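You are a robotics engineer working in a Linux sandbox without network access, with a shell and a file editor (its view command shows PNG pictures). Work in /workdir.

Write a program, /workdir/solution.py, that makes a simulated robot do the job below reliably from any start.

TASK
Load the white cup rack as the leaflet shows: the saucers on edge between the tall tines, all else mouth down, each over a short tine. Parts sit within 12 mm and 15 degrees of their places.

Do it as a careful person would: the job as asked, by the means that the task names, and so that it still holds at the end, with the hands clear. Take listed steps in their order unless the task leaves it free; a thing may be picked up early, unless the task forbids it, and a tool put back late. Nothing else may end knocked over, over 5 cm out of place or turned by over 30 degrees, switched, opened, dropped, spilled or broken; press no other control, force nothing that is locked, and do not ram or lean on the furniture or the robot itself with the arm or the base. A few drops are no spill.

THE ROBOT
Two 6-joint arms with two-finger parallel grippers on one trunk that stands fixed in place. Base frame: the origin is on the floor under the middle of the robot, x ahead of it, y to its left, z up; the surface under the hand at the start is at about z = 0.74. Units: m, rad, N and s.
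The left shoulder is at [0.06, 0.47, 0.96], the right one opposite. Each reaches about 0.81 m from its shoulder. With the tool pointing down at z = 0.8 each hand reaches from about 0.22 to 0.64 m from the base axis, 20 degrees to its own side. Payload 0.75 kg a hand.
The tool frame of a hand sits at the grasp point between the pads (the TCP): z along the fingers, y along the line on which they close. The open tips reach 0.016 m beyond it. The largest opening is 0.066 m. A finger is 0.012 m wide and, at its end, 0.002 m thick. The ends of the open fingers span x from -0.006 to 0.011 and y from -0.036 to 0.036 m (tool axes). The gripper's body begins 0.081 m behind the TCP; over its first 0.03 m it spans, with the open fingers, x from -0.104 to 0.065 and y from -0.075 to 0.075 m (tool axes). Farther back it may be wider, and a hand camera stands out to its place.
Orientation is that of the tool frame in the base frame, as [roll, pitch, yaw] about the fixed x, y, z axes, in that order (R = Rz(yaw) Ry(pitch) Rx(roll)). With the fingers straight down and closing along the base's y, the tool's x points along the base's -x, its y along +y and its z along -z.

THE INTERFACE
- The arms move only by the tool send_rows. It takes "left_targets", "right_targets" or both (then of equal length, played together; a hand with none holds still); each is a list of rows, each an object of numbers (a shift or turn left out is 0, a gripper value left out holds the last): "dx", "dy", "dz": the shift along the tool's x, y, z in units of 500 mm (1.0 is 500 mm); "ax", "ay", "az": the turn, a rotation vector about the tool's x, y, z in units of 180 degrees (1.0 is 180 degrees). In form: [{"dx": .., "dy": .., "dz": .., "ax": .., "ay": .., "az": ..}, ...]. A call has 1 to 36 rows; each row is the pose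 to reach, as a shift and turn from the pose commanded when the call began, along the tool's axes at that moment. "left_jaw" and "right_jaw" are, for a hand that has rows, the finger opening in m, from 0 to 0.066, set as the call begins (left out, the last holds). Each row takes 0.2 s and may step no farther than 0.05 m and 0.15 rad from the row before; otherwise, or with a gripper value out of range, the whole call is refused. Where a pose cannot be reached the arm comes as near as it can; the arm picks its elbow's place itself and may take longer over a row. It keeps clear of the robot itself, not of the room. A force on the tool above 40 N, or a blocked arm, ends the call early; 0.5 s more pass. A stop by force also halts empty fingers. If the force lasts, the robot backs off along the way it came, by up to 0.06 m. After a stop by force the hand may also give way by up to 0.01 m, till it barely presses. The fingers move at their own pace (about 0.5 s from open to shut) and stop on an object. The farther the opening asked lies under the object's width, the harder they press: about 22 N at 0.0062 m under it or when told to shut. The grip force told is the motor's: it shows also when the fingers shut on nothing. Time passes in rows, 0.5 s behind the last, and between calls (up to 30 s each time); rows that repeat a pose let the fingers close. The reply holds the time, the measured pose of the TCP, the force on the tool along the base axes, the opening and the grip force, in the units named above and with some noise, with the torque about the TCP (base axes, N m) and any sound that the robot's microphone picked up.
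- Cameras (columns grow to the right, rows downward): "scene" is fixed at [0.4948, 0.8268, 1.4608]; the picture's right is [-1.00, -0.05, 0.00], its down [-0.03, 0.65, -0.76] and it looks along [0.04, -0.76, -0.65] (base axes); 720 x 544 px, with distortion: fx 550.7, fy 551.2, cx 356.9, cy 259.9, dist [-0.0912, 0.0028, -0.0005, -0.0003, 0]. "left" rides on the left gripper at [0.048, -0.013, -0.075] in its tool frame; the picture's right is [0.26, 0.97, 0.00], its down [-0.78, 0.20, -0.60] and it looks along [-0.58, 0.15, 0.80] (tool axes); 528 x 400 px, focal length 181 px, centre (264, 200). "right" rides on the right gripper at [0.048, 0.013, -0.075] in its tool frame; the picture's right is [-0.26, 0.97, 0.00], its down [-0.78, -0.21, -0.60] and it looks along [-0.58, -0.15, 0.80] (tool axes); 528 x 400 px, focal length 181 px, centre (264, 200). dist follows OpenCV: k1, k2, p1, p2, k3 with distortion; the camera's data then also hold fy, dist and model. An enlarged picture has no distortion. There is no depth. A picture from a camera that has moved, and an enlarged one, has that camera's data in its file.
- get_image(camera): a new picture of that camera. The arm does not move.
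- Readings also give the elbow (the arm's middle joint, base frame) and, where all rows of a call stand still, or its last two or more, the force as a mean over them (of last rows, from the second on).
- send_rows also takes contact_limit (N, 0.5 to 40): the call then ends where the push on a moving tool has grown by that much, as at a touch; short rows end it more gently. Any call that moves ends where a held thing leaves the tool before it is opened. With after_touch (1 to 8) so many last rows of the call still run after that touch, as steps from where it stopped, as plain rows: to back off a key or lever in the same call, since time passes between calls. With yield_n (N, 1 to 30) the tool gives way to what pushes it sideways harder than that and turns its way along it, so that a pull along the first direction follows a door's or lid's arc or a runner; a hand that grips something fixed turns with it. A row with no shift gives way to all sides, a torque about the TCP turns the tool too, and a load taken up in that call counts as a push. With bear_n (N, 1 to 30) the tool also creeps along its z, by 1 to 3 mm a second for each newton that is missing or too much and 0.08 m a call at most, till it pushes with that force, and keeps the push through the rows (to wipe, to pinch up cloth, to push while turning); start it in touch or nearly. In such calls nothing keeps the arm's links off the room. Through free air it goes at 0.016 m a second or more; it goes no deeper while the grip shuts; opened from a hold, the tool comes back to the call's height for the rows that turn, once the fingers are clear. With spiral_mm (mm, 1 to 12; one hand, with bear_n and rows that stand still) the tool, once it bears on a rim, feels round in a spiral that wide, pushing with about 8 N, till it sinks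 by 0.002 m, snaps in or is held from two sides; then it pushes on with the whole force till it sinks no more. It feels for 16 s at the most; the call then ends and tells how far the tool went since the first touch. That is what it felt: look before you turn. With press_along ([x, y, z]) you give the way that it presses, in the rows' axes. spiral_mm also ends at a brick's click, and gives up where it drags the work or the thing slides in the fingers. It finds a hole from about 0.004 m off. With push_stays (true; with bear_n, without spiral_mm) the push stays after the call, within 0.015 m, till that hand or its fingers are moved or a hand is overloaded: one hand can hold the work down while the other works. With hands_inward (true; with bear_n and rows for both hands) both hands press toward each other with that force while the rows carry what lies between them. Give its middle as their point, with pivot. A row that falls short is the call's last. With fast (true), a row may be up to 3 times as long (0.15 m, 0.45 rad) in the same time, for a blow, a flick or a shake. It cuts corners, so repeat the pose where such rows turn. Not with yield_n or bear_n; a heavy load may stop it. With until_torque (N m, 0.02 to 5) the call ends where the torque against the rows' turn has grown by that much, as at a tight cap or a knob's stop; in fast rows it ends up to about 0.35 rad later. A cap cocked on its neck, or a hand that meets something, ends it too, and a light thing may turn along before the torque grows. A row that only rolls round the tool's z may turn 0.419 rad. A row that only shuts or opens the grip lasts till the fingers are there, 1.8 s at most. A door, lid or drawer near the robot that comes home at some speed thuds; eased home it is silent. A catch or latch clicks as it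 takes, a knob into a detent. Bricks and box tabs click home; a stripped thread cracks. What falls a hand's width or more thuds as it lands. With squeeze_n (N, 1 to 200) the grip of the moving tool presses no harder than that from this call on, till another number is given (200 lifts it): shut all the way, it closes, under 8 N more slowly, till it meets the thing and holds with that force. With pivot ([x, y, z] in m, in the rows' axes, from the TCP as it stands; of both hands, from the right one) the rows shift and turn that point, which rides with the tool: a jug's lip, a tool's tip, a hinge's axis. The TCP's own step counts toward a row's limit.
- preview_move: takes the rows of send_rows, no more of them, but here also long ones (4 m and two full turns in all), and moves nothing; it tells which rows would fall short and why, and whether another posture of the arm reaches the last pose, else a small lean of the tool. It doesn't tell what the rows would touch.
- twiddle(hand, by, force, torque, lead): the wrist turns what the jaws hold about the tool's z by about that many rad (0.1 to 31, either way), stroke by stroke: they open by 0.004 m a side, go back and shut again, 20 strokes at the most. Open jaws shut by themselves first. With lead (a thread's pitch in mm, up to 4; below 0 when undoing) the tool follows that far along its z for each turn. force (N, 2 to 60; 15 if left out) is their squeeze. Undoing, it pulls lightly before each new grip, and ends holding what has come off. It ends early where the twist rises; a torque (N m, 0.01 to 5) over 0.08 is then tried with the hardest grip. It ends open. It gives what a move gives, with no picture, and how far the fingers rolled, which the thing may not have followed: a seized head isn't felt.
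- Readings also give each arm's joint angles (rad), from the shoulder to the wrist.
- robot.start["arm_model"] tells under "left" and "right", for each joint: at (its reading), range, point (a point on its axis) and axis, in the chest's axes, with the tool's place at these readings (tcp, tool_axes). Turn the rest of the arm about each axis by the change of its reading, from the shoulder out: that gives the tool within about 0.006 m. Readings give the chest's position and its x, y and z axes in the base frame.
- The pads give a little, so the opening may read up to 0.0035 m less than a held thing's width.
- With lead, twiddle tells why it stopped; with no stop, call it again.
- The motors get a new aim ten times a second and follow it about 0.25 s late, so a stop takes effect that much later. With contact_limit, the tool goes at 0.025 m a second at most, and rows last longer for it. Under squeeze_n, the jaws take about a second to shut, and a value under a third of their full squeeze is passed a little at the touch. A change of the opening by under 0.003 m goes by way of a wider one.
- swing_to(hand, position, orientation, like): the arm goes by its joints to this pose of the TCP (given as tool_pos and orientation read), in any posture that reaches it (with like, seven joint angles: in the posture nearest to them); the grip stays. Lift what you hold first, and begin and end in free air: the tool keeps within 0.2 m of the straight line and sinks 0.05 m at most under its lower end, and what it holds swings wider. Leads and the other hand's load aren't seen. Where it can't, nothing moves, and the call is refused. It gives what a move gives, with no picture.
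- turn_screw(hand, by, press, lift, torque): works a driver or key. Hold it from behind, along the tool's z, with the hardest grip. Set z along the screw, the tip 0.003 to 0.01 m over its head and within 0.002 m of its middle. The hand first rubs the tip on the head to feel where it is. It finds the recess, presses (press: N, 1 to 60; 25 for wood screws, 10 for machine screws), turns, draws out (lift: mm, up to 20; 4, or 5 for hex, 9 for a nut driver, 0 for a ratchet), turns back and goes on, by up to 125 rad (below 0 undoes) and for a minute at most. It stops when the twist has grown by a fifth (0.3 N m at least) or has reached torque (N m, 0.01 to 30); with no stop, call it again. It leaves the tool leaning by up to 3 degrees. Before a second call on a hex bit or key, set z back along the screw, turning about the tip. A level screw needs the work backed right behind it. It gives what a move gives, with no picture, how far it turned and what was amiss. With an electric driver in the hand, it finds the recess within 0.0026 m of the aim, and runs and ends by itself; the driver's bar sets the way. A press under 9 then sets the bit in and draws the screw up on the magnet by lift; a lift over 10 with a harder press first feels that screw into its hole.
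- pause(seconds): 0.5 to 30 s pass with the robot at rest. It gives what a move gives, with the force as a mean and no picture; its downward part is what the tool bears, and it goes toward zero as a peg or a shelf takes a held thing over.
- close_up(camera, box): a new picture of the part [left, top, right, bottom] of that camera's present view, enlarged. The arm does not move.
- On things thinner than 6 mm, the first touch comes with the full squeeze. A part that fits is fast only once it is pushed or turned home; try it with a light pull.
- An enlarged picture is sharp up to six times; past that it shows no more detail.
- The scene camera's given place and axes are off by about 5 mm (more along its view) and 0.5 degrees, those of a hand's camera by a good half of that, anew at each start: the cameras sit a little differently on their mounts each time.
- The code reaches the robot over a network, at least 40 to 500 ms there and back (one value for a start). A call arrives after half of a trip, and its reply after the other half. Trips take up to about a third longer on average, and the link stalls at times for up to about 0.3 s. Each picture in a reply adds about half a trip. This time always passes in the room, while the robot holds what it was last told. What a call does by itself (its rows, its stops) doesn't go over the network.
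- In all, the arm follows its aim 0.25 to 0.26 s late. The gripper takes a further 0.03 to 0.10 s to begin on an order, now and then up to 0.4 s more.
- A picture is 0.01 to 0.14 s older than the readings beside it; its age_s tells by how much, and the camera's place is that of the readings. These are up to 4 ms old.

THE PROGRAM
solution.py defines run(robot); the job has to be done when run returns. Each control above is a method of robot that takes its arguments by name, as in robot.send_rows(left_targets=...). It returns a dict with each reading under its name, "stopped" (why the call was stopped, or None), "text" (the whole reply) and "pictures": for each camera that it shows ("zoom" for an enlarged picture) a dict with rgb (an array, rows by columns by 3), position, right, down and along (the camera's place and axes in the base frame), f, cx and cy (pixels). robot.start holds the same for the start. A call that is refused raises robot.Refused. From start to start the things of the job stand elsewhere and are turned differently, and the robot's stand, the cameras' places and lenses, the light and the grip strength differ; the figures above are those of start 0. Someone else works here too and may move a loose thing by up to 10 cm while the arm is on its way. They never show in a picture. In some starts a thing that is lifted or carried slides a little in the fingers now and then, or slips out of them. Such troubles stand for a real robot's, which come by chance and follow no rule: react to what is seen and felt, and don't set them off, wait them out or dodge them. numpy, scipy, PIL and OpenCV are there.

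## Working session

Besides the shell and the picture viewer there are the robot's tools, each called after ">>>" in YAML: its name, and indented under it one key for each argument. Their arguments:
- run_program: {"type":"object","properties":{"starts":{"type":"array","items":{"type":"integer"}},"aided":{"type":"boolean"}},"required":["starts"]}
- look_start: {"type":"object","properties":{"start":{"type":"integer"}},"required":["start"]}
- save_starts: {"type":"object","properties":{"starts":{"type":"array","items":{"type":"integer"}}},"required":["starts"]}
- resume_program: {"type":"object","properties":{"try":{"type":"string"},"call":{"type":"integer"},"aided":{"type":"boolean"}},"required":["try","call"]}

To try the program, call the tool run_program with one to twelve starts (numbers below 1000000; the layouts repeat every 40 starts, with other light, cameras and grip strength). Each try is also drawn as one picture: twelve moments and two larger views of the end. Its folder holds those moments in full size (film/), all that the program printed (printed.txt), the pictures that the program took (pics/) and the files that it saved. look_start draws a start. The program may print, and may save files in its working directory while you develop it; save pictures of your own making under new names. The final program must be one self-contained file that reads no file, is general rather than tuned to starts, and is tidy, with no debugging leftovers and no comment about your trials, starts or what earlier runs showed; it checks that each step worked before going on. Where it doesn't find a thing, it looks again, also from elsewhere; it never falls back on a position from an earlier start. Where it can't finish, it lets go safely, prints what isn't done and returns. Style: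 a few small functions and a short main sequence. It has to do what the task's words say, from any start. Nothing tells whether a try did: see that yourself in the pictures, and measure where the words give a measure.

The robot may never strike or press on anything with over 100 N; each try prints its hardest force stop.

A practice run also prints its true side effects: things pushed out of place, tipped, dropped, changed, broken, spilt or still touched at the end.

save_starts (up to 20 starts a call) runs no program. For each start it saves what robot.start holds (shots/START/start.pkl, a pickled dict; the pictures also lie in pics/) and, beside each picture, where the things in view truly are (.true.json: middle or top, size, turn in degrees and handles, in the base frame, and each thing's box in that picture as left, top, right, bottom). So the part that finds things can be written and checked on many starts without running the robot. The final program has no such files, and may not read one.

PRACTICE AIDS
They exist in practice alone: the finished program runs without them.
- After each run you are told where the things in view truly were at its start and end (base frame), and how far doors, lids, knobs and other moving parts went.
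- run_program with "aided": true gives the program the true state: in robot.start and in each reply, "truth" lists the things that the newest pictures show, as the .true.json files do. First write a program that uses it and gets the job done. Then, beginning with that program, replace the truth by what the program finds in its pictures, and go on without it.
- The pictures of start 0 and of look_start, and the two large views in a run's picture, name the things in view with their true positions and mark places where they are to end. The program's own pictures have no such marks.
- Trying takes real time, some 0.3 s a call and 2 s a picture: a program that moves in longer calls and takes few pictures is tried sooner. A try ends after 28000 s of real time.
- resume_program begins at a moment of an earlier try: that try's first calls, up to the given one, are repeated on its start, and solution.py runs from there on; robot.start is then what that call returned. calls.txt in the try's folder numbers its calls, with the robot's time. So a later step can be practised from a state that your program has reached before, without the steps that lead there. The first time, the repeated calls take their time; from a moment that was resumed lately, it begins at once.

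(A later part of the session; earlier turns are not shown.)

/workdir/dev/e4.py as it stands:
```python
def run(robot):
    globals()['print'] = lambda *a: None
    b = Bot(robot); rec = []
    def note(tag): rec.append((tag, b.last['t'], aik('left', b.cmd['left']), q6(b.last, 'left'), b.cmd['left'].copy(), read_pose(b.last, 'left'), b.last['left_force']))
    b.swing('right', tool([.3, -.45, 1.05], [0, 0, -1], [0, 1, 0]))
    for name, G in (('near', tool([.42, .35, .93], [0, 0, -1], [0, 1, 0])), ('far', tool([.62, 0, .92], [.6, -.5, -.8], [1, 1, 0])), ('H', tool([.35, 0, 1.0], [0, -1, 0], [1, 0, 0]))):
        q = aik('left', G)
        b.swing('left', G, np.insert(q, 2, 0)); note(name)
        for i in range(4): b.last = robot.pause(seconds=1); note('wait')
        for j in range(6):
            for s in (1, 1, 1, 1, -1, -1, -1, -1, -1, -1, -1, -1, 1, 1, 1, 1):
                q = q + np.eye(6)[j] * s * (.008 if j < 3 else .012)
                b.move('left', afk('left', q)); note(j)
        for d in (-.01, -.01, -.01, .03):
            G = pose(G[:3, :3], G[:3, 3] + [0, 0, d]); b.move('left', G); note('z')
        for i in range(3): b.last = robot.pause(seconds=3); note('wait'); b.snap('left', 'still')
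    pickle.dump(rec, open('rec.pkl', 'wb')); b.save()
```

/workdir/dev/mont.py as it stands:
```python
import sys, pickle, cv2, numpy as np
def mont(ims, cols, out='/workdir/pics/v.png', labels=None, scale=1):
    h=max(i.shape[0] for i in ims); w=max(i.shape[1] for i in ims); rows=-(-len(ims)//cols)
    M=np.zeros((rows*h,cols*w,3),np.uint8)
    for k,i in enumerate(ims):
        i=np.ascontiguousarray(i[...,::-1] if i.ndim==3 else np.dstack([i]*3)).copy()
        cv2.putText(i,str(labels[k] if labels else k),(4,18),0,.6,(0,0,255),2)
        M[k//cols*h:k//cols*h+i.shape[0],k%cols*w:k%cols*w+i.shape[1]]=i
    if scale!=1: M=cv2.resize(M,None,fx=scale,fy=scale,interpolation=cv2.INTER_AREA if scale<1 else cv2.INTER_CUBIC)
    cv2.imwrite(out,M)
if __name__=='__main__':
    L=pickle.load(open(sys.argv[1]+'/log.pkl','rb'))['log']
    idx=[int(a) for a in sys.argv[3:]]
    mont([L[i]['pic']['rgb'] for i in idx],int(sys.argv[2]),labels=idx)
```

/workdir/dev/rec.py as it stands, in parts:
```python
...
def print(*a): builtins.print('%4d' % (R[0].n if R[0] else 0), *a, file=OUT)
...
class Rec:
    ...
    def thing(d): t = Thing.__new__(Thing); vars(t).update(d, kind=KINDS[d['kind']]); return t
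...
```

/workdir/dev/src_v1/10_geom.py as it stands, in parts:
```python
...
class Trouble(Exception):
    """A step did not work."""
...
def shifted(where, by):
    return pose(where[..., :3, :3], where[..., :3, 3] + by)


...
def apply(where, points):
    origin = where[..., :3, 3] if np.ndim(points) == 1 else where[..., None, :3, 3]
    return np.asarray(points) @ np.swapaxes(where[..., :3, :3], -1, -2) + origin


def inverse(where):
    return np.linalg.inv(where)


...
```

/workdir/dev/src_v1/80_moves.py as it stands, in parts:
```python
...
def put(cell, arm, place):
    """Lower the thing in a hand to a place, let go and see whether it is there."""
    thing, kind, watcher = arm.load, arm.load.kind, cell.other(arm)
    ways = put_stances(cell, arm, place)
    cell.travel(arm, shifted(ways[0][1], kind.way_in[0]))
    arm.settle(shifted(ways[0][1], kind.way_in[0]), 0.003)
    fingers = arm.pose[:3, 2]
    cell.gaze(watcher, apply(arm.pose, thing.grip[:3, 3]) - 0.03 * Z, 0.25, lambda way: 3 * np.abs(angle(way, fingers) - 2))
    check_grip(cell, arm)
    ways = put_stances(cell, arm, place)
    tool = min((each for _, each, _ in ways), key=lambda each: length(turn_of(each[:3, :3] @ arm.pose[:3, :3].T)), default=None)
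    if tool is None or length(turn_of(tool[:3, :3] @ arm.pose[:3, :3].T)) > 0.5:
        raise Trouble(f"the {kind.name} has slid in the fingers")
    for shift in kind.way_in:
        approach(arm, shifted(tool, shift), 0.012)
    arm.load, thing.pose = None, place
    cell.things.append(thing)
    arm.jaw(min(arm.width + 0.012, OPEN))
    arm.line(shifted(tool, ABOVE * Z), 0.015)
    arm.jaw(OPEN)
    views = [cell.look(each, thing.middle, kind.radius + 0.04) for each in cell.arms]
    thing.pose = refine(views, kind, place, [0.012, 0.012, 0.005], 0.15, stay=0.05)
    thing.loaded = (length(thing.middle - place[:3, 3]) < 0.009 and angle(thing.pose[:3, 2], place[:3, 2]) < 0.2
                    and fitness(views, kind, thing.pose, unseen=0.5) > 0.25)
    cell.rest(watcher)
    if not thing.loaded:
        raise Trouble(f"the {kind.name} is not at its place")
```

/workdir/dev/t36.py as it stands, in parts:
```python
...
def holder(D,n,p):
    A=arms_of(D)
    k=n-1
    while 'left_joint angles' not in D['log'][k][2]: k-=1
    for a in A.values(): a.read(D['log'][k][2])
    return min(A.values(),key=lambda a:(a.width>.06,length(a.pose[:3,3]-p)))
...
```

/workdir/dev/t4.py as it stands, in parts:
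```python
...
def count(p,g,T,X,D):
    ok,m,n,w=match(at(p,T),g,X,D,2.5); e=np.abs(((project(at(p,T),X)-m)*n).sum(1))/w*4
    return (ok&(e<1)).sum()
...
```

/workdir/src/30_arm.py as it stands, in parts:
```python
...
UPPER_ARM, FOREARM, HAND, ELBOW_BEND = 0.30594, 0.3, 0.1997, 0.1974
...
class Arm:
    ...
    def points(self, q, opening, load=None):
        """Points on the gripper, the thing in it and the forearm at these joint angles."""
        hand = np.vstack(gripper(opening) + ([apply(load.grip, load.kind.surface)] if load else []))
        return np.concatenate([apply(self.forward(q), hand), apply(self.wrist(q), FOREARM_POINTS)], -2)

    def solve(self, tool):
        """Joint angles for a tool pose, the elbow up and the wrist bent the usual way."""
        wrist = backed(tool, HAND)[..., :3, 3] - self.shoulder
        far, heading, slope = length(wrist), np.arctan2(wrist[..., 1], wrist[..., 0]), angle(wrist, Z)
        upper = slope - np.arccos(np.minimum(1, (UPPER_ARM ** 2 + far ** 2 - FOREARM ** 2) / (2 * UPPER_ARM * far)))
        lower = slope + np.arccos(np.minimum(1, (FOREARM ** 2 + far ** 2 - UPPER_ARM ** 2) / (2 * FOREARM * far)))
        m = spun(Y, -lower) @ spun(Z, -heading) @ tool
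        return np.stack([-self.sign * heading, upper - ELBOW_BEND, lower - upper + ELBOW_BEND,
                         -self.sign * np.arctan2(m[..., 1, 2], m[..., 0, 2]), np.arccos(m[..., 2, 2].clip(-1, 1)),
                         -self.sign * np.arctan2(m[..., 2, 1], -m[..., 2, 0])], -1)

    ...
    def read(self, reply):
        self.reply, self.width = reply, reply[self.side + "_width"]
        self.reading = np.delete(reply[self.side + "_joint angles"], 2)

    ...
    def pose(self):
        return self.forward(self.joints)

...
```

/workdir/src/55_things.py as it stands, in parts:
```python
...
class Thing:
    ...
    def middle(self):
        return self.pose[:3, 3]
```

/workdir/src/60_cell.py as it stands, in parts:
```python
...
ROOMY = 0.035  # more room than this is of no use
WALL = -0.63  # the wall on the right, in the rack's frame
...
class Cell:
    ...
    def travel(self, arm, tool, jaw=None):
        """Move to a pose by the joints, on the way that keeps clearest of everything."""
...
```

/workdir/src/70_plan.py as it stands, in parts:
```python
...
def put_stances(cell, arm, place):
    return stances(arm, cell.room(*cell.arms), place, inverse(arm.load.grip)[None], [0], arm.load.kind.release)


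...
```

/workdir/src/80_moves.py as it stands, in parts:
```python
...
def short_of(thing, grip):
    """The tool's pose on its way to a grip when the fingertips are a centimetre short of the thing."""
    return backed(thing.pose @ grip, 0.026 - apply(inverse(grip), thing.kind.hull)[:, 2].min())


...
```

```bash
cd /workdir; cat src/60_cell.py src/70_plan.py src/80_moves.py src/90_main.py
```

```text
# ---------------------------------------------------------------- the room, and moving and looking in it

ROOMY = 0.035  # more room than this is of no use
WALL = -0.63  # the wall on the right, in the rack's frame
RAISE = np.array([0, -0.14, 0, 0, 0, 0])  # lifts the hand at the shoulder
PEGS = np.vstack([segment([x, y, -0.06], [x, y, 0.021], 0.004) for x in (-0.0235, 0.0235) for y in (-0.012, 0.012)]
                 + [box([x - 0.007, -0.035, -0.06], [x + 0.007, 0.035, -0.047], 0.006) for x in (-0.042, 0.042)])


class Cell:
    """What is known about the arms, the rack and the things."""

    def __init__(self, arms):
        self.arms, self.things = arms, []
        self.rack, views = calibrate(arms)
        self.level = self.rack[2, 3] - 0.003  # between the mat and the bare table
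        self.leaflet = find_leaflet(views, self.rack)
        self.fixed = np.vstack([apply(self.rack, RACK), apply(self.leaflet, Leaflet.surface)])

    def other(self, arm):
        return self.arms[arm is self.arms[0]]

    def nearer(self, point):
        return min(self.arms, key=lambda arm: length(point - arm.shoulder))

    def loose(self, kind):
        return [thing for thing in self.things if thing.kind is kind and not thing.loaded]

    def room(self, *without):
        """A function that tells how far sets of points keep from everything but these arms and things."""
        things = [apply(thing.pose, thing.kind.surface) for thing in self.things if thing not in without]
        things += [thing.middle + PEGS for thing in self.loose(SAUCER)]
        arms = [arm.points(arm.joints, arm.width, arm.load) for arm in self.arms if arm not in without]
        tree = cKDTree(np.vstack([self.fixed] + things + arms), balanced_tree=False)
        return lambda points: np.min([tree.query(points, distance_upper_bound=ROOMY)[0].clip(0, ROOMY),
                                      points[..., 2] - self.level, points[..., 1] - self.rack[1, 3] - WALL], (0, -1))

    def travel(self, arm, tool, jaw=None):
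        """Move to a pose by the joints, on the way that keeps clearest of everything."""
        room, start, goal, ways = self.room(arm), arm.joints, arm.solve(tool), []
        tucked = [np.r_[q[0], -0.1, 1.3, q[3:]] for q in (start, goal)]
        for via in [[start + a * RAISE, goal + b * RAISE] for a, b in sorted(product(range(3), range(3)), key=sum)] + [
                [start + RAISE, *tucked, goal + RAISE], [start + RAISE, arm.solve(resting(arm)), goal + RAISE]]:
            path = joint_path(start, *via, goal)
            free = room(arm.points(np.vstack([start, path]), max(arm.width, jaw or 0), arm.load)[:, ::3])
            if free.min() > min(free[0], free[-1], 0.012) - 0.003:
                ways.append((shortfall(free[1:-1], ROOMY).sum() + 0.01 * len(path), path))
                if free[2:-2].min(initial=1) > ROOMY - 0.005:
                    break
        if not ways:
            raise Trouble(f"the {arm.side} arm has no free way")
        arm.swing(*min(ways, key=lambda way: way[0])[1], jaw=jaw)

    def rest(self, arm):
        self.travel(arm, resting(arm), None if arm.load else OPEN)

    def look(self, arm, point, radius):
        """An enlarged picture of what lies round a point; what the other hand may cover is marked."""
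        view, other = arm.look(point + radius * np.vstack([np.eye(3), -np.eye(3)])), self.other(arm)
        view.hide([apply(other.pose, part) for part in gripper(other.width)])
        return view

    def gaze(self, arm, point, distance, cost):
        """Bring a camera to where it sees a point; `cost` judges the directions from the point to the camera."""
        tools = gazes(arm, point, distance * np.array([1, 1.2, 1.5]), (15, 30, 45, 60, 75, 88))
        postures, eyes = arm.solve(tools), apply(tools, arm.mount[:3, 3]) - point
        costs = cost(unit(eyes)) + 2 * length(eyes) / distance + 0.2 * np.abs(postures - arm.joints).sum(1)
        room = self.room(arm)
        for best in np.argsort(costs)[:300]:
            if room(arm.points(postures[best], OPEN)[::3]) > 0.03:
                return self.travel(arm, tools[best], OPEN)
        raise Trouble(f"the {arm.side} camera finds no place to look from")

    def scan(self, spots, radius, kinds):
        """Look at spots from two sides each and bring the list of loose things there up to date."""
        views, used = [], set()
        for spot in spots:
            arm = self.nearer(spot)
            for each in used - {arm}:
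                self.rest(each)
            self.gaze(arm, spot, 0.15 + radius, lambda way: 3 * np.abs(angle(way, Z) - 0.35))
            views.append(self.look(arm, spot, radius))
            first, used = views[-1].pose[:3, 3] - spot, {arm}
            self.gaze(arm, spot, 0.15 + radius, lambda way: 4 * np.abs(angle(way, first) - 0.6) + 2 * angle(way, Z))
            views.append(self.look(arm, spot, radius))
        for kind in kinds:
            area = grid(*(np.arange(each.min() - radius, each.max() + radius, kind.step) for each in spots.T[:2]), [0])
            area = area[length(area[:, None, :2] - spots[:, :2]).min(1) < radius]
            for thing in self.loose(kind):
                if fitness(views, kind, thing.pose, 0.006, unseen=1) < 0.3:
                    self.things.remove(thing)
            for thing in detect(views, kind, area, self.level):
                self.note(thing)
            extra = sum(thing.kind is kind for thing in self.things) - len(kind.places)
            for thing in sorted(self.loose(kind), key=lambda thing: thing.seen)[:max(extra, 0)]:
                self.things.remove(thing)
        return views

    def note(self, thing):
        """Add a thing that was seen, unless it is a picture on the leaflet or a worse sight of a known one."""
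        ahead, aside, _ = apply(inverse(self.leaflet), thing.middle)
        same = [other for other in self.things if length(other.middle - thing.middle) < 0.032]
        if (ahead < 0 or abs(aside) > 0.21) and all(thing.seen > min(t.seen, 0.55) and not t.loaded for t in same):
            self.things = [other for other in self.things if other not in same] + [thing]

    def take_away(self, thing):
        """A thing has been lifted; the stand's pegs stay where a saucer was."""
        self.things.remove(thing)
        if thing.kind is SAUCER:
            self.fixed = np.vstack([self.fixed, thing.middle + PEGS])

# ---------------------------------------------------------------- choosing grips

ABOVE = 0.08  # from how high a hand comes down on a thing
AWAY = 0.075  # from how far a hand comes to the other's load
HANDOVER = 2  # what it costs to change hands
SPINS = spun(Z, circle(24))
ATTITUDES = pairs(pairs(spun(Z, circle(12)), spun(Y, np.radians([90, 110, 135, 160]))), spun(Z, circle(12)))


def stances(arm, room, where, grips, costs, opening, slack=0.3):
    """The ways to come down to a thing's pose with one of these grips that cost at most `slack` more than the best.

    Gives their costs, their tool poses and their grips' indices, the best first."""
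    tools = pairs(where @ SPINS, grips)
    ease, postures = arm.ease(tools, shifted(tools, ABOVE * Z), backed(tools, AWAY)), arm.solve(tools)
    costs = (np.tile(costs, len(SPINS)) + 2 * shortfall(ease, 0.2) + angle(tools[:, :3, 2], -Z) ** 2
             + 8 * tools[:, 2, 1] ** 2 * (opening > 0.03) + 0.1 * np.abs(postures[:, 5]))
    order, found = np.argsort(np.where(ease > 0.02, costs, np.inf))[:((ease > 0.02) & (costs < 99)).sum()], []
    for batch in (order[first:first + 30] for first in range(0, min(len(order), 600), 30)):
        if found and costs[batch[0]] > min(found)[0] + slack:
            break
        points = arm.points(postures[batch], opening)
        free = np.min([room(points), room(points[:, ::2] + 0.02 * Z),
                       room(points[:, 1::2] - 0.025 * tools[batch, None, :3, 2])], 0)
        found += [(costs[i] + 12 * shortfall(each, 0.013), i) for i, each in zip(batch, free) if each > 0.003]
    return [(cost, tools[i], i % len(grips)) for cost, i in sorted(found)]


def put_stances(cell, arm, place):
    return stances(arm, cell.room(*cell.arms), place, inverse(arm.load.grip)[None], [0], arm.load.kind.release)


def passing(kind, held, grips):
    """What it costs to pass a thing from a grip to each of these: the less room between the hands, the more."""
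    hand = np.vstack(gripper(kind.opening) + gripper(kind.release - 0.012)[:2])
    tree = cKDTree(apply(held, hand), balanced_tree=False)
    free = tree.query(apply(grips, hand[::2]), distance_upper_bound=0.015)[0].min(1).clip(0, 0.015)
    return np.where(free > 0.004, HANDOVER + 6 * shortfall(free, 0.015), np.inf)


@cache
def passings(kind):
    """The least cost of passing a thing from each of its grips to each other one."""
    grips = kind.grips[::2]
    costs = [passing(kind, held, pairs(SPINS[:13:2], grips)).reshape(-1, len(grips)).min(0) for held in grips]
    return np.kron(costs, np.ones((2, 2)))


def route(cell, kind, place):
    """For each arm and grip, the least cost of bringing a thing held so to a place, from hand to hand if need be."""
    costs, room = {arm: np.full(len(kind.grips), np.inf) for arm in cell.arms}, cell.room(*cell.arms)
    for arm in cell.arms:
        for cost, _, index in stances(arm, room, place, kind.grips, kind.grip_costs, kind.release, 1.5)[::-1]:
            costs[arm][index] = cost
    for arm in 3 * cell.arms:
        costs[arm] = np.minimum(costs[arm], kind.grip_costs + (passings(kind) + costs[cell.other(arm)]).min(1))
    return costs


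def next_grips(cell, holder, place, onward):
    """The grips with which the other hand should take a thing, and their costs; none if the holder should put it."""
    kind, grips = holder.load.kind, pairs(SPINS[::2], holder.load.kind.grips)
    costs = passing(kind, inverse(holder.load.grip), grips) + np.tile(onward[cell.other(holder)], len(SPINS) // 2)
    direct = put_stances(cell, holder, place)
    if direct and direct[0][0] < costs.min():
        return []
    if costs.min() == np.inf:
        raise Trouble(f"there is no way to bring the {kind.name} to its place")
    return [(costs[i], grips[i]) for i in np.argsort(costs)[:12] if costs[i] < costs.min() + 1]


def meeting(cell, holder, options):
    """Where two hands best meet, low over the rack: the holder's pose and the taker's grip."""
    thing, taker = holder.load, cell.other(holder)
    spots = apply(cell.rack, grid((-0.08, -0.02, 0.04), (-0.12, -0.06, 0, 0.06, 0.12), (0.15, 0.19, 0.24)))
    tools = pairs(moved(spots), ATTITUDES)
    ease = holder.ease(tools, backed(tools, AWAY))
    tools, ease = tools[ease > 0.1], ease[ease > 0.1]
    costs = (2 * shortfall(ease, 0.35) + 0.2 * np.abs(holder.solve(tools) - holder.joints).sum(1)
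             + 8 * length(tools[:, :3, 3] - apply(cell.rack, [-0.03, 0, 0.05])))
    takes = pairs(tools @ thing.grip, [grip for _, grip in options])
    ease = taker.ease(takes, backed(takes, AWAY))
    costs = (np.add.outer(costs, [cost for cost, _ in options]).ravel() + 2 * shortfall(ease, 0.35)
             + 0.1 * np.abs(taker.solve(takes)[:, 3:] - [0, 1, 0]).sum(1) + 99 * (ease < 0.1))
    room = cell.room(*cell.arms)
    for best in np.argsort(costs)[:min(1500, (costs < 99).sum())]:
        tool, take = tools[best // len(options)], takes[best]
        if all(room(arm.points(arm.solve(np.array([each, backed(each, AWAY)])), OPEN, arm.load)[:, ::3]).min() > 0.025
               for arm, each in ((holder, tool), (taker, take))):
            return tool, options[best % len(options)][1]
    raise Trouble("the hands cannot meet")

# ---------------------------------------------------------------- picking, handing over and putting

def approach(arm, *tools):
    arm.line(*tools)
    arm.settle(tools[-1])
    if arm.miss(tools[-1]) > BLOCKED:
        raise Trouble(f"something is in the {arm.side} hand's way")


def short_of(thing, grip):
    """The tool's pose on its way to a grip when the fingertips are a centimetre short of the thing."""
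    return backed(thing.pose @ grip, 0.026 - apply(inverse(grip), thing.kind.hull)[:, 2].min())


def holds(arm, kind):
    return kind.narrowest < arm.width < kind.release


def close_on(arm, thing):
    """Shut the fingers on a thing, which they bring to their middle."""
    arm.jaw(0, 6)
    if not holds(arm, thing.kind):
        raise Trouble(f"the {arm.side} hand did not get hold of the {thing.kind.name}")
    grip = inverse(arm.pose) @ thing.pose
    if thing.kind is SAUCER:
        grip[1, 3] += (apply(inverse(grip), PAD)[2] - SAUCER.pinch[2, 3]) * np.sign(grip[1, 2])
    else:
        grip = frame(grip[:3, 3] * (X + Z), grip[:3, 2] * (X + Z), grip[:3, 1])
    arm.load, thing.grip = thing, grip


def check_grip(cell, holder):
    """See with both cameras how a thing sits in the fingers."""
    thing, tool = holder.load, holder.pose
    if not holds(holder, thing.kind):
        raise Trouble(f"the {thing.kind.name} has left the {holder.side} hand")
    guess = tool @ thing.grip
    views = [cell.look(arm, guess[:3, 3], thing.kind.radius + 0.03) for arm in cell.arms]
    thing.pose = refine(views, thing.kind, guess, [0.012, 0.003, 0.012], [0.05, 0.3, 0.05], tool[:3, :3], 0.03,
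                        (0.25, 0.6, 1.2))
    thing.grip = inverse(tool) @ thing.pose
    return views


def pick_stances(cell, thing, onward):
    arm = cell.nearer(thing.middle)
    return stances(arm, cell.room(arm, thing), thing.pose, thing.kind.grips, onward[arm], thing.kind.opening)


def pick(cell, thing, onward):
    """Look closely at a thing and lift it."""
    kind, arm = thing.kind, cell.nearer(thing.middle)
    views = cell.scan(thing.middle[None], 0.1, [kind, *kind.neighbours])
    thing = min(cell.loose(kind), key=lambda each: length(each.middle - thing.middle) - 0.1 * each.seen, default=None)
    if thing is None or fitness(views, kind, thing.pose) < 0.42:
        raise Trouble(f"the {kind.name} is not where it was")
    ways = pick_stances(cell, thing, onward)
    if not ways:
        thing.seen -= 0.2
        raise Trouble(f"the {kind.name} cannot be reached")
    grip = inverse(thing.pose) @ ways[0][1]
    cell.travel(arm, backed(short_of(thing, grip), 0.035), kind.opening)
    for _ in range(3):
        approach(arm, short_of(thing, grip))
        view, before = cell.look(arm, thing.middle, kind.radius + 0.035), thing.middle
        thing.pose = refine(views * (kind is SAUCER) + [view], kind, thing.pose, [0.006, 0.006, 0], 0.1 * Z, stay=0.03)
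        if fitness([view], kind, thing.pose, unseen=0.5) < 0.35:
            raise Trouble(f"the {kind.name} has been moved")
        if length(thing.middle - before) < 0.003:
            break
    approach(arm, thing.pose @ grip)
    close_on(arm, thing)
    cell.take_away(thing)
    arm.line(shifted(arm.pose, (ABOVE + 0.015 * (kind is SAUCER)) * Z))
    return arm


def hand_over(cell, holder, options):
    """Let the other hand take the thing with one of these grips."""
    thing, taker = holder.load, cell.other(holder)
    tool, grip = meeting(cell, holder, options)
    cell.rest(taker)
    cell.travel(holder, tool)
    thing.pose = holder.pose @ thing.grip
    cell.travel(taker, backed(short_of(thing, grip), 0.025), thing.kind.opening)
    check_grip(cell, holder)
    take = thing.pose @ grip
    if taker.ease(take, backed(take, AWAY)) < 0 or passing(thing.kind, inverse(thing.grip), grip[None]) > 99:
        raise Trouble(f"the {thing.kind.name} has slid in the fingers")
    approach(taker, short_of(thing, grip))
    approach(taker, take)
    way_out, holder.load = short_of(thing, inverse(thing.grip)), thing
    close_on(taker, thing)
    holder.load = None
    holder.jaw(thing.kind.opening)
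    holder.line(backed(way_out, 0.02))
    cell.rest(holder)
    return taker


def put(cell, arm, place):
    """Lower the thing in a hand to a place, let go and see whether it is there."""
    thing, kind, watcher = arm.load, arm.load.kind, cell.other(arm)
    cell.travel(arm, shifted(put_stances(cell, arm, place)[0][1], np.add(kind.way_in[0], 0.01 * Z)))
    fingers = arm.pose[:3, 2]
    cell.gaze(watcher, apply(arm.pose, thing.grip[:3, 3]) - 0.03 * Z, 0.25,
              lambda way: 4 * np.abs(angle(way, Z) - 1.2) + 4 * (angle(way, fingers) - 2).clip(0))
    check_grip(cell, arm)
    tools = [tool for _, tool, _ in put_stances(cell, arm, place)]
    turns = [length(turn_of(tool[:3, :3] @ arm.pose[:3, :3].T)) for tool in tools]
    if min(turns, default=1) > 0.5:
        raise Trouble(f"the {kind.name} has slid in the fingers")
    tool = tools[np.argmin(turns)]
    for shift in kind.way_in:
        approach(arm, shifted(tool, shift))
    arm.load, thing.pose = None, place
    cell.things.append(thing)
    arm.jaw(min(arm.width + 0.013, OPEN))
    arm.line(backed(tool, 0.025), shifted(backed(tool, 0.025), 0.055 * Z))
    views = [cell.look(each, thing.middle, kind.radius + 0.04) for each in cell.arms]
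    thing.pose = refine(views, kind, place, [0.012, 0.012, 0.005], 0.15, stay=0.05, sizes=(0.25, 1))
    thing.loaded = (length(thing.middle - place[:3, 3]) < 0.009 and angle(thing.pose[:3, 2], place[:3, 2]) < 0.2
                    and fitness(views, kind, thing.pose, unseen=0.5) > 0.25)
    cell.rest(watcher)
    if not thing.loaded:
        raise Trouble(f"the {kind.name} is not at its place")

# ---------------------------------------------------------------- the job

SEARCH = {SAUCER: [(0.09, 0.33)], CUP: [(-0.07, 0.33)],
          GLASS: [(-0.06, -0.4), (0.16, -0.42), (0.2, -0.2)], EGG_CUP: [(-0.08, -0.33)]}


def survey(cell, kind):
    spots = apply(cell.rack, np.column_stack([SEARCH[kind], [0.03] * len(SEARCH[kind])]))
    cell.scan(spots, 0.18, [kind, *kind.neighbours])


def recover(cell):
    """After a trouble: forget loads that are gone, and bring the hands back up."""
    for arm in cell.arms:
        arm.jaw(0 if arm.load else min(arm.width + 0.012, OPEN))
        if arm.load and not holds(arm, arm.load.kind):
            arm.load = None
    for arm in sorted(cell.arms, key=lambda arm: arm.load is not None):
        room = cell.room(arm)
        ways = [each for each in (shifted(arm.pose, 0.07 * Z), backed(arm.pose, 0.07)) if arm.ease(each) > -0.1]
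        if ways and room(arm.points(arm.joints, arm.width, arm.load)) < 0.02:
            arm.line(max(ways, key=lambda each: room(arm.points(arm.solve(each), arm.width, arm.load))))
        if not arm.load:
            cell.rest(arm)


def easiest(cell, kind, onward):
    """The loose thing that is seen best and costs least to bring to its place."""
    def cost(thing):
        ways = pick_stances(cell, thing, onward)
        return (ways[0][0] if ways else 99) + 20 * shortfall(thing.seen, 0.6)
    return min(cell.loose(kind), key=cost)


def load(cell, kind, place):
    """Bring a thing of a kind to a place in the rack; tells whether that worked."""
    for attempt in range(3):
        try:
            if attempt:
                recover(cell)
            holder, onward = next((arm for arm in cell.arms if arm.load), None), route(cell, kind, place)
            if not holder:
                if attempt or not cell.loose(kind):
                    survey(cell, kind)
                if not cell.loose(kind):
                    raise Trouble(f"no {kind.name} is to be seen")
                holder = pick(cell, easiest(cell, kind, onward), onward)
            for _ in range(6):
                options = next_grips(cell, holder, place, onward)
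                if not options:
                    put(cell, holder, place)
                    return True
                holder = hand_over(cell, holder, options)
        except Trouble as trouble:
            print(trouble)
    return False


def run(robot):
    cell = Cell([Arm(robot, "left"), Arm(robot, "right")])
    for kind in KINDS:
        survey(cell, kind)
        for place in cell.rack @ kind.places:
            if not load(cell, kind, place):
                print(f"not done: a {kind.name} is not in the rack")
                if any(arm.load for arm in cell.arms):
                    return
        for arm in cell.arms:
            cell.rest(arm)
```

```bash
cd /workdir; cat dev/mk.sh dev/full.py dev/rec.py dev/lib.py dev/kin.py
```

```text
#!/bin/bash
# usage: mk.sh experiment.py  -> solution.py = src modules + recorder + experiment
cd /workdir; cat src/[1-9]*.py dev/rec.py "$@" > solution.py; python3 -m py_compile solution.py && wc -l solution.py
run = recorded(run)

# ---- development recorder
import builtins, io, pickle, time, traceback
np.set_printoptions(precision=4, suppress=True, linewidth=200)
OUT = io.StringIO(); LOG = []; KEEP = dict(snap={}, fits=[]); R = [None]
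def print(*a): builtins.print('%4d' % (R[0].n if R[0] else 0), *a, file=OUT)
def diff(A, B): return np.r_[(B[:3, 3] - A[:3, 3]) * 1000, np.degrees(turn_of(B[:3, :3] @ A[:3, :3].T))].round(1)
class Rec:
    def __init__(s, robot): s.r, s.start, s.Refused, s.n, s.truth, s.t = robot, robot.start, robot.Refused, 0, robot.start.get('truth'), 0; R[0] = s
    def __getattr__(s, name):
        def call(**kw):
            out = getattr(s.r, name)(**kw); s.n += 1
            s.truth = out.get('truth'); s.t = out.get('t', s.t)
            snd = [l for l in out['text'].split('\n') if any(w in l.lower() for w in ('sound', 'thud', 'heard', 'left the', 'slip'))]
            if snd: print('   TEXT', str(snd)[:200])
            LOG.append((name, {k: v for k, v in kw.items() if 'targets' not in k}, {k: v for k, v in out.items() if k != 'pictures'})); return out
        return call
def recorded(main):
    def run(robot):
        try: main(Rec(robot))
        except Exception: print(traceback.format_exc())
        print('end t %.0f cpu %.0f' % (R[0].t, time.process_time()))
        open('out.txt', 'w').write(OUT.getvalue())
        pickle.dump(dict(log=LOG, start=robot.start, keep=KEEP), open('log.pkl', 'wb'))
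    return run
def mm(v): return (np.asarray(v) * 1000).round(1)
def deg(a): return int(round(np.degrees(a)))
def truth_near(kind, point):
    c = [t for t in R[0].truth or [] if t['name'].endswith(kind.name)]
    if not c or 'fix' not in KEEP: return None
    t = min(c, key=lambda t: length(apply(KEEP['fix'], t['centre']) - point))
    return dict(t, at=apply(KEEP['fix'], t['centre']))
def vs_truth(kind, P, tool=None):
    t = truth_near(kind, P[:3, 3])
    if t is None: return 'no truth'
    d = t['at'] - P[:3, 3]
    return 'true-est %s%s tilt true %d est %d yaw %d' % (mm(d if tool is None else d @ tool[:3, :3]), '' if tool is None else '(tool)', t['tilt'], deg(angle(P[:3, 2], Z)), t['yaw'])
def grip_text(thing):
    g = inverse(thing.grip); p = apply(g, PAD)
    if thing.kind is SAUCER: return 'r%.0f z%.1f slant %d lean %d' % (1000 * length(p[:2]), 1000 * p[2], deg(angle(g[:3, 2] * [1, 1, 0], -p * [1, 1, 0])), deg(np.arcsin(g[2, 2])))
    return 'phi %d h %.0f off %.1f' % (deg(angle(g[:3, 2], -Z)), 1000 * p[2], 1000 * length(p[:2]))
def wrap(owner, name, before=None, after=None):
    f = owner[name] if isinstance(owner, dict) else getattr(owner, name)
    def g(*a, **k):
        memo = before(*a, **k) if before else None
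        r = f(*a, **k)
        if after: after(r, memo, *a)
        return r
    owner.__setitem__(name, g) if isinstance(owner, dict) else setattr(owner, name, g)
G = globals()
def snapshot(cell):
    KEEP['snap'][R[0].n] = dict(arms=[{k: np.copy(getattr(a, k)) for k in ('offset', 'mount', 'told_mount', 'aim', 'way', 'trim', 'wish')} for a in cell.arms],
        cell={k: v for k, v in vars(cell).items() if k not in ('arms', 'things')}, fix=KEEP.get('fix'),
        things=[dict(vars(t), kind=KINDS.index(t.kind)) for t in cell.things], loads=[a.load and dict(vars(a.load), kind=KINDS.index(a.load.kind)) for a in cell.arms])
def restore(robot, run, n):
    D = pickle.load(open('/workdir/runs/%s/log.pkl' % run, 'rb')); now = robot.start; S = D['keep']['snap'][n]
    robot.start = D['start']; cell = Cell.__new__(Cell); cell.arms = [Arm(robot, 'left'), Arm(robot, 'right')]; robot.n = n
    def thing(d): t = Thing.__new__(Thing); vars(t).update(d, kind=KINDS[d['kind']]); return t
    for a, d, l in zip(cell.arms, S['arms'], S['loads']): vars(a).update(d); a.read(now); a.load = l and thing(l)
    vars(cell).update(S['cell']); cell.things = [thing(d) for d in S['things']]; KEEP['fix'] = S['fix']; CELL[0] = cell; KEEP.update(rack=cell.rack, cal=D['keep']['cal'])
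    return cell
def after_cell(r, m, cell, arms):
    sau = [t['centre'] for t in R[0].start.get('truth') or [] if 'saucer' in t['name']]
    KEEP.update(rack=cell.rack, cal={a.side: (a.offset, a.mount, a.told_mount) for a in arms})
    if sau:
        KEEP['fix'] = cell.rack @ inverse(pose(np.eye(3), [sau[0][0] - .090, max(t[1] for t in sau) - .399, MAT]))
    print('rack', mm(cell.rack[:3, 3]), 'leaflet', mm(apply(inverse(cell.rack), cell.leaflet[:3, 3])), 't %.0f' % R[0].t); snapshot(cell)
wrap(Cell, '__init__', after=after_cell)
wrap(View, '__init__', after=lambda r, m, v, p: setattr(v, 'n', R[0].n))
def keep_fit(tag, views, kind, *poses):
    KEEP['fits'].append((R[0].n, tag, KINDS.index(kind) if kind in KINDS else -1, [(v.n, v.pose, v.focal, v.centre, np.packbits(v.hidden)) for v in views], poses))
def after_scan(r, m, cell, spots, radius, kinds):
    print('scan', *['%s %s %.2f t%d;' % (t.kind.name[-5:], mm(apply(inverse(cell.rack), t.middle)).round(), t.seen, deg(angle(t.pose[:3, 2], Z))) for t in cell.loose(kinds[0])])
    keep_fit('scan', r, kinds[0], *[t.pose for t in cell.loose(kinds[0])])
wrap(Cell, 'scan', after=after_scan)
def before_load(cell, kind, place): snapshot(cell); print('==== load', kind.name, mm(apply(inverse(cell.rack), place[:3, 3])), 't %.0f' % R[0].t)
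wrap(G, 'load', before_load)
wrap(G, 'close_on', lambda arm, thing: print('  before closing', arm.side, vs_truth(thing.kind, thing.pose, arm.pose)),
     lambda r, m, arm, thing: print('  closed', arm.side, 'w %.1f' % (1000 * arm.width), grip_text(thing), 'tool tilt', deg(angle(arm.pose[:3, 2], -Z)), vs_truth(thing.kind, arm.pose @ thing.grip, arm.pose)))
def after_check(views, guess, cell, arm):
    t = arm.load; d = diff(inverse(arm.pose) @ guess, t.grip)
    print('  check', arm.side, 'w %.1f' % (1000 * arm.width), 'moved', d, grip_text(t), 'fit %.2f' % fitness(views, t.kind, t.pose)[0], vs_truth(t.kind, t.pose, arm.pose))
    keep_fit('check', views, t.kind, guess, t.pose)
wrap(G, 'check_grip', lambda cell, arm: arm.pose @ arm.load.grip, after_check)
wrap(G, 'hand_over', lambda cell, *a: (snapshot(cell), print(' handover')))
wrap(G, 'put', lambda cell, *a: (snapshot(cell), print(' put')))
def after_refine(r, m, views, kind, guesses, *a):
    if sys._getframe(2).f_code.co_name in ('pick', 'put'):
        print('  refined', diff(guesses, r), 'fit %.2f' % fitness(views, kind, r)[0], vs_truth(kind, r)); keep_fit(sys._getframe(2).f_code.co_name, views, kind, guesses, r)
import sys
wrap(G, 'refine', after=after_refine)
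def after_settle(r, first, arm, tool, *a):
    KEEP.setdefault('settle', []).append((R[0].n - first[0], first[1], diff(tool, arm.pose), arm.joints, arm.way))
    if length(diff(tool, arm.pose)[:3]) > 4: print('    approach missed', first[1][:3], diff(tool, arm.pose), 'force', arm.reply[arm.side + '_force'])
wrap(Arm, 'settle', lambda arm, tool, *a: (R[0].n, diff(tool, arm.pose)), after_settle)
KNOWN = []; CELL = [None]
def watch(out):
    cell = CELL[0]
    for t in out.get('truth') or []:
        p = np.array(t['centre'])
        if any(n == t['name'] and length(p - q) < 0.004 for n, q in KNOWN): continue
        if cell and any(a.load and length(a.pose[:3, 3] - p) < 0.08 or length(np.array(out.get(a.side + '_tool_pos', [9, 9, 9])) - p) < 0.08 and a.load for a in cell.arms): continue
        KNOWN.append((t['name'], p))
        if cell and 'fix' in KEEP:
            q = apply(KEEP['fix'], p)
            if min(length(apply(cell.rack, k.places[:, :3, 3]) - q).min() for k in KINDS) > 0.008:
                print('   MOVED', t['name'], mm(apply(inverse(cell.rack), q)).round(), 'tilt', t['tilt'], 'tools at', [int(1000 * length(a.pose[:3, 3] - q)) for a in cell.arms])
wrap(Arm, 'read', after=lambda r, m, arm, reply: watch(reply))
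wrap(G, 'survey', lambda cell, *a: CELL.__setitem__(0, cell))
import glob, sys, pickle, numpy as np
sys.path.insert(0,'/workdir/dev')
for f in sorted(glob.glob('/workdir/src/[1-9]*.py')): exec(compile(open(f).read(),f,'exec'))
import data
from mont import mont
np.set_printoptions(precision=4, suppress=True, linewidth=200)
def diff(A, B): return np.r_[(B[:3, 3] - A[:3, 3]) * 1000, np.degrees(turn_of(B[:3, :3] @ A[:3, :3].T))].round(1)
class Fake:
    def __init__(s,start): s.start=start
def dots(im,px,col=(255,0,0),r=1):
    for u in px.reshape(-1,2):
        if np.abs(u).max()<5000: cv2.circle(im,tuple(np.round(u).astype(int).tolist()),r,col,-1)
    return im
def pics(run):
    """(index, picture) of a recorded run"""
    D=data.log(run); return D,[(i,list(o['pictures'].values())[0]) for i,(n,k,o) in enumerate(D['log']) if o.get('pictures')]
def arms_of(D):
    A={s:Arm(Fake(D['start']),s) for s in ('left','right')}
    for s,a in A.items(): a.offset,a.mount,a.told_mount=D['keep']['cal'][s]
    return A
def views_of(run):
    """D, arms, list of (side, tag, calibrated view)"""
    D=data.log(run); A=arms_of(D); out=[]
    for i,(side,tag) in D['keep']['tags'].items():
        v=View(list(D['log'][i][2]['pictures'].values())[0]); v.pose=A[side].camera(v); out.append((side,tag,v))
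    return D,A,out
def fix_of(D):
    s=[t['centre'] for t in D['start']['truth'] if 'saucer' in t['name']]
    return D['keep']['rack']@inverse(pose(np.eye(3),[s[0][0]-.090,max(t[1] for t in s)-.399,MAT]))
KINDS_BY={'espresso saucer':SAUCER,'espresso cup':CUP,'shot glass':GLASS,'egg cup':EGG_CUP}
def draw(v,kind,P,col=(255,0,255),im=None,hid=True):
    if im is None:
        im=v.rgb.copy()
        if hid: im[v.hidden]=im[v.hidden]//2+np.uint8([0,0,60])
    px,_=outlines(v,kind,P[None],48); return dots(im,px,col,1)
def truths(D):
    T={}
    for o in [D['start']]+[o for n,k,o in D['log']]:
        for t in o.get('truth') or []: T.setdefault((t['name'],tuple(np.round(t['centre'],2))),t)
    return list(T.values())
def own_mask(v,arm,w=OPEN):
    T=v.pose@inverse(arm.mount); v.hide([apply(T,f) for f in gripper(w)[:3]])
def picture(run,n):
    calls=[int(l.split()[0]) for l in open('/workdir/runs/%s/calls.txt'%run) if 'get_image' in l or 'close_up' in l]
    F=sorted((f for f in glob.glob('/workdir/runs/%s/pics/*.png'%run) if '/000_' not in f),key=lambda f:int(f.split('/')[-1].split('_')[0]))
    return cv2.imread(F[calls.index(n)-len(calls)])[...,::-1].copy()
def fit_of(run,D,n,tag=None):
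    e=[f for f in D['keep']['fits'] if f[0]==n and tag in (None,f[1])][-1]; views=[]
    for k,P,f,c,h in e[3]:
        v=View.__new__(View); v.rgb=picture(run,k); v.pose=v.told=P; v.focal=f; v.centre=c; v.layers={}; v.n=k
        v.hidden=np.unpackbits(h)[:v.rgb.shape[0]*v.rgb.shape[1]].reshape(v.rgb.shape[:2])>0; views.append(v)
    return views,KINDS[e[2]],e[4]
def trace(run,a,b,side,name):
    D=data.log(run); A=arms_of(D)[side]; fix=D['keep']['fix']; rk=inverse(D['keep']['rack'])
    for n in range(a,b+1):
        nm,k,o=D['log'][n-1]
        if side+'_joint angles' in o: A.read(o)
        T=A.pose; c=[t for t in o.get('truth') or [] if name in t['name']]
        s=''
        if c:
            t=min(c,key=lambda t:length(apply(fix,t['centre'])-T[:3,3])); p=apply(fix,t['centre']); s='thing %s in tool %s tilt %d yaw %d'%((1000*apply(rk,p)).round(1),(1000*apply(inverse(T),p)).round(1),t['tilt'],t['yaw'])
        print(n,nm[:4],'%.1f'%o.get('t',0),'tcp',(1000*apply(rk,T[:3,3])).round(1),'w%.1f'%(1000*A.width),o.get(side+'_force',''),s,{a:b for a,b in k.items() if 'jaw' in a} or '')
"""kinematic dry run of the planner: python3 kin.py starts..."""
import sys,time,traceback
exec(open('/workdir/dev/lib.py').read())
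N=dict(rows=0,calls=0)
def send(self,poses,jaw=None):
    N['rows']+=len(poses); N['calls']+=1
    self.reading=self.aim.copy()
    if jaw is not None: self.width=jaw if jaw>0 else (.0045 if CUR[0] is SAUCER else 2*CUR[0].radius-.005)
Arm.send=send; Arm.lead=lambda self,q:q.copy(); Arm.settle=lambda *a,**k:None
Cell.look=lambda *a:type('V',(),dict(pose=a[1].pose@a[1].mount))
refine=lambda views,kind,g,*a,**k:g
fitness=lambda *a,**k:np.array([1.])
detect=lambda *a:[]
LEAF={0:(.25,-.0435,-12),2:(.273,0,14),5:(.266,-.025,3),9:(.269,.095,-2),13:(.279,.131,-20),24:(.277,.016,6),26:(.256,0,1),27:(.273,-.01,10),31:(.2615,.068,13),32:(.258,-.062,0),38:(.227,.071,5)}
CUR=[None]; TXT=[]
def phi(kind,g):
    z=g[:3,2]; return '%d/%d'%(np.degrees(angle(z,-Z)),1000*apply(g,PAD)[2]) if kind is not SAUCER else '%d'%np.degrees(angle(z*[1,1,0],-apply(g,PAD)*[1,1,0]))
def wrap(name,f):
    g=globals()[name]
    def h(*a,**k):
        r=g(*a,**k); f(r,*a); return r
    globals()[name]=h
def on_close(r,arm,thing): TXT.append('%s%s@%d'%(arm.side[0],phi(thing.kind,inverse(thing.grip)),np.degrees(angle(arm.pose[:3,2],-Z))))
wrap('close_on',on_close)
LAST=[None]
def on_st(r,arm,room,where,grips,costs,opening,*a):
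    if r: LAST[0]=(r[0][0],1000*room(arm.points(arm.solve(r[0][1]),opening)),np.degrees(angle(r[0][1][:3,2],-Z)))
wrap('stances',on_st)
wrap('pick',lambda r,*a:TXT.append('(c%.1f f%d)'%LAST[0][:2]))
wrap('passing',lambda r,k,h,g:len(g)==1 and TXT.append('[%.1f]'%(r[0]-2)))
wrap('put',lambda r,*a:TXT.append('put(c%.1f f%d t%d)'%LAST[0]))
def dry(s,kinds=KINDS):
    global calibrate,find_leaflet
    rack=moved(data.rack_centre(s)+[.002,0,0]); st=data.start(s); rng=np.random.default_rng(s)
    calibrate=lambda arms:(rack,[]); l=LEAF.get(s,(.3,.05,0)); find_leaflet=lambda *a:rack@pose(turn(np.radians(l[2])*Z),[l[0],l[1],-.008])
    arms=[Arm(Fake(st),'left'),Arm(Fake(st),'right')]
    for a in arms: a.swing(a.solve(resting(a)))
    cell=Cell(arms)
    for t in data.things(s):
        if t['name']=='cup rack': continue
        k=KINDS_BY[t['name']]; c=np.array(t['centre'])
        R=turn(np.pi/2*X) if k is SAUCER else np.eye(3) if t['tilt']<30 else turn((rng.normal()*.3+(0 if c[0]-rack[0,3]>.2 else -1.57))*Z)@turn(1.47*Y)
        cell.things.append(Thing(k,pose(R,c),.6))
    t0=time.process_time()
    for kind in KINDS:
        CUR[0]=kind
        for place in cell.rack@kind.places:
            if not cell.loose(kind): continue
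            TXT.clear(); t=time.process_time()
            if kind not in kinds:
                th=cell.loose(kind)[0]; th.pose=place; th.loaded=True; continue
            ok=load(cell,kind,place); print(s,kind.name[-5:],'ok' if ok else 'FAIL','%.0fs'%(time.process_time()-t),*TXT)
        for a in arms: cell.rest(a)
    print(s,'cpu %.0f'%(time.process_time()-t0),N); N.update(rows=0,calls=0)
if __name__=='__main__':
    for s in sys.argv[1:]: dry(int(s))
```

View /workdir/start0/pics/000_scene.png

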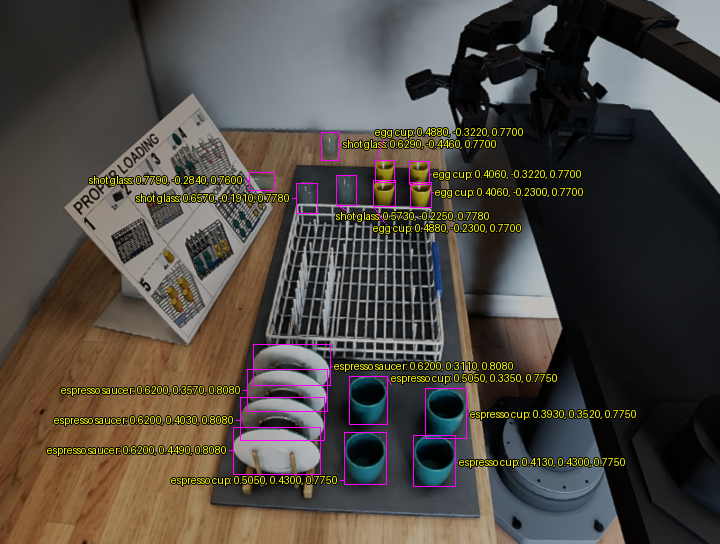

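```bash
cd /workdir; export OMP_NUM_THREADS=1 OPENBLAS_NUM_THREADS=1
python3 - <<'E'
import re
def sub(f,a,b):
    s=open(f).read(); assert s.count(a)==1,(f,a,s.count(a)); open(f,'w').write(s.replace(a,b))
sub('src/30_arm.py','''        upper = slope - np.arccos(np.minimum(1, (UPPER_ARM ** 2 + far ** 2 - FOREARM ** 2) / (2 * UPPER_ARM * far)))
        lower = slope + np.arccos(np.minimum(1, (FOREARM ** 2 + far ** 2 - UPPER_ARM ** 2) / (2 * FOREARM * far)))
''','''        upper = slope - np.arccos(np.clip((UPPER_ARM ** 2 + far ** 2 - FOREARM ** 2) / (2 * UPPER_ARM * far), -1, 1))
        lower = slope + np.arccos(np.clip((FOREARM ** 2 + far ** 2 - UPPER_ARM ** 2) / (2 * FOREARM * far), -1, 1))
''')
sub('src/55_things.py','''        return self.pose[:3, 3]

''','''        return self.pose[:3, 3]

    @property
    def underside(self):
        return apply(self.pose, self.kind.hull)[:, 2].min()
''')
sub('src/60_cell.py','''        tree = cKDTree(np.vstack([self.fixed] + things + arms), balanced_tree=False)
        return lambda points: np.min([tree.query(points, distance_upper_bound=ROOMY)[0].clip(0, ROOMY),
                                      points[..., 2] - self.level, points[..., 1] - self.rack[1, 3] - WALL], (0, -1))
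''','''        tree = cKDTree(np.vstack([self.fixed] + things + arms), balanced_tree=False)
        level = min([self.level] + [thing.underside for thing in self.things if thing in without])
        return lambda points: np.min([tree.query(points, distance_upper_bound=ROOMY)[0].clip(0, ROOMY),
                                      points[..., 2] - level, points[..., 1] - self.rack[1, 3] - WALL], (0, -1))
''')
sub('src/80_moves.py','''    cell.travel(arm, shifted(put_stances(cell, arm, place)[0][1], np.add(kind.way_in[0], 0.01 * Z)))
''','''    ways = put_stances(cell, arm, place)
    if not ways:
        raise Trouble(f"the {kind.name}'s place cannot be reached")
    cell.travel(arm, shifted(ways[0][1], np.add(kind.way_in[0], 0.01 * Z)))
''')
sub('src/80_moves.py','''    way_out, holder.load = short_of(thing, inverse(thing.grip)), thing
''','''    way_out = short_of(thing, inverse(thing.grip))
''')
sub('src/90_main.py','range(3):','range(4):')
sub('dev/rec.py',"print('end t %.0f cpu %.0f' % (R[0].t, time.process_time()))","print('end t %.0f cpu %.0f rss %.0f wall %.0f' % (R[0].t, time.process_time(), resource.getrusage(0).ru_maxrss / 1024, time.time() - T0))")
sub('dev/rec.py',"import builtins, io, pickle, time, traceback","import builtins, io, pickle, time, traceback, resource\nT0 = time.time()")
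E
python3 dev/kin.py 0 | tail -12; free -m
```

```text
0 glass ok 5s r0/12@0 (c7.3 f35) [1.2] l90/13@44 [0.2] r149/-12@44 put(c1.1 f11 t30)
0 glass ok 4s r30/0@30 (c3.8 f12) [0.0] l135/-12@62 put(c1.2 f11 t45)
the shot glass cannot be reached
the shot glass cannot be reached
the shot glass cannot be reached
the shot glass cannot be reached
0 glass FAIL 5s
0 g cup ok 12s r0/1@0 (c2.3 f18) [0.0] l149/1@64 put(c0.3 f13 t30)
0 g cup ok 5s r0/10@0 (c5.4 f26) [0.0] l134/-8@66 put(c5.2 f5 t45)
0 g cup ok 5s r0/1@0 (c2.5 f18) [0.0] l165/-7@77 put(c0.3 f15 t14)
0 g cup ok 6s r0/9@0 (c8.2 f26) [0.4] l90/0@44 [0.4] r180/-7@69 put(c2.8 f6 t0)
0 cpu 95 {'rows': 5143, 'calls': 430}
               total        used        free      shared  buff/cache   available
Mem:            3987         362        3499          13         345        3624
Swap:              0           0           0
```

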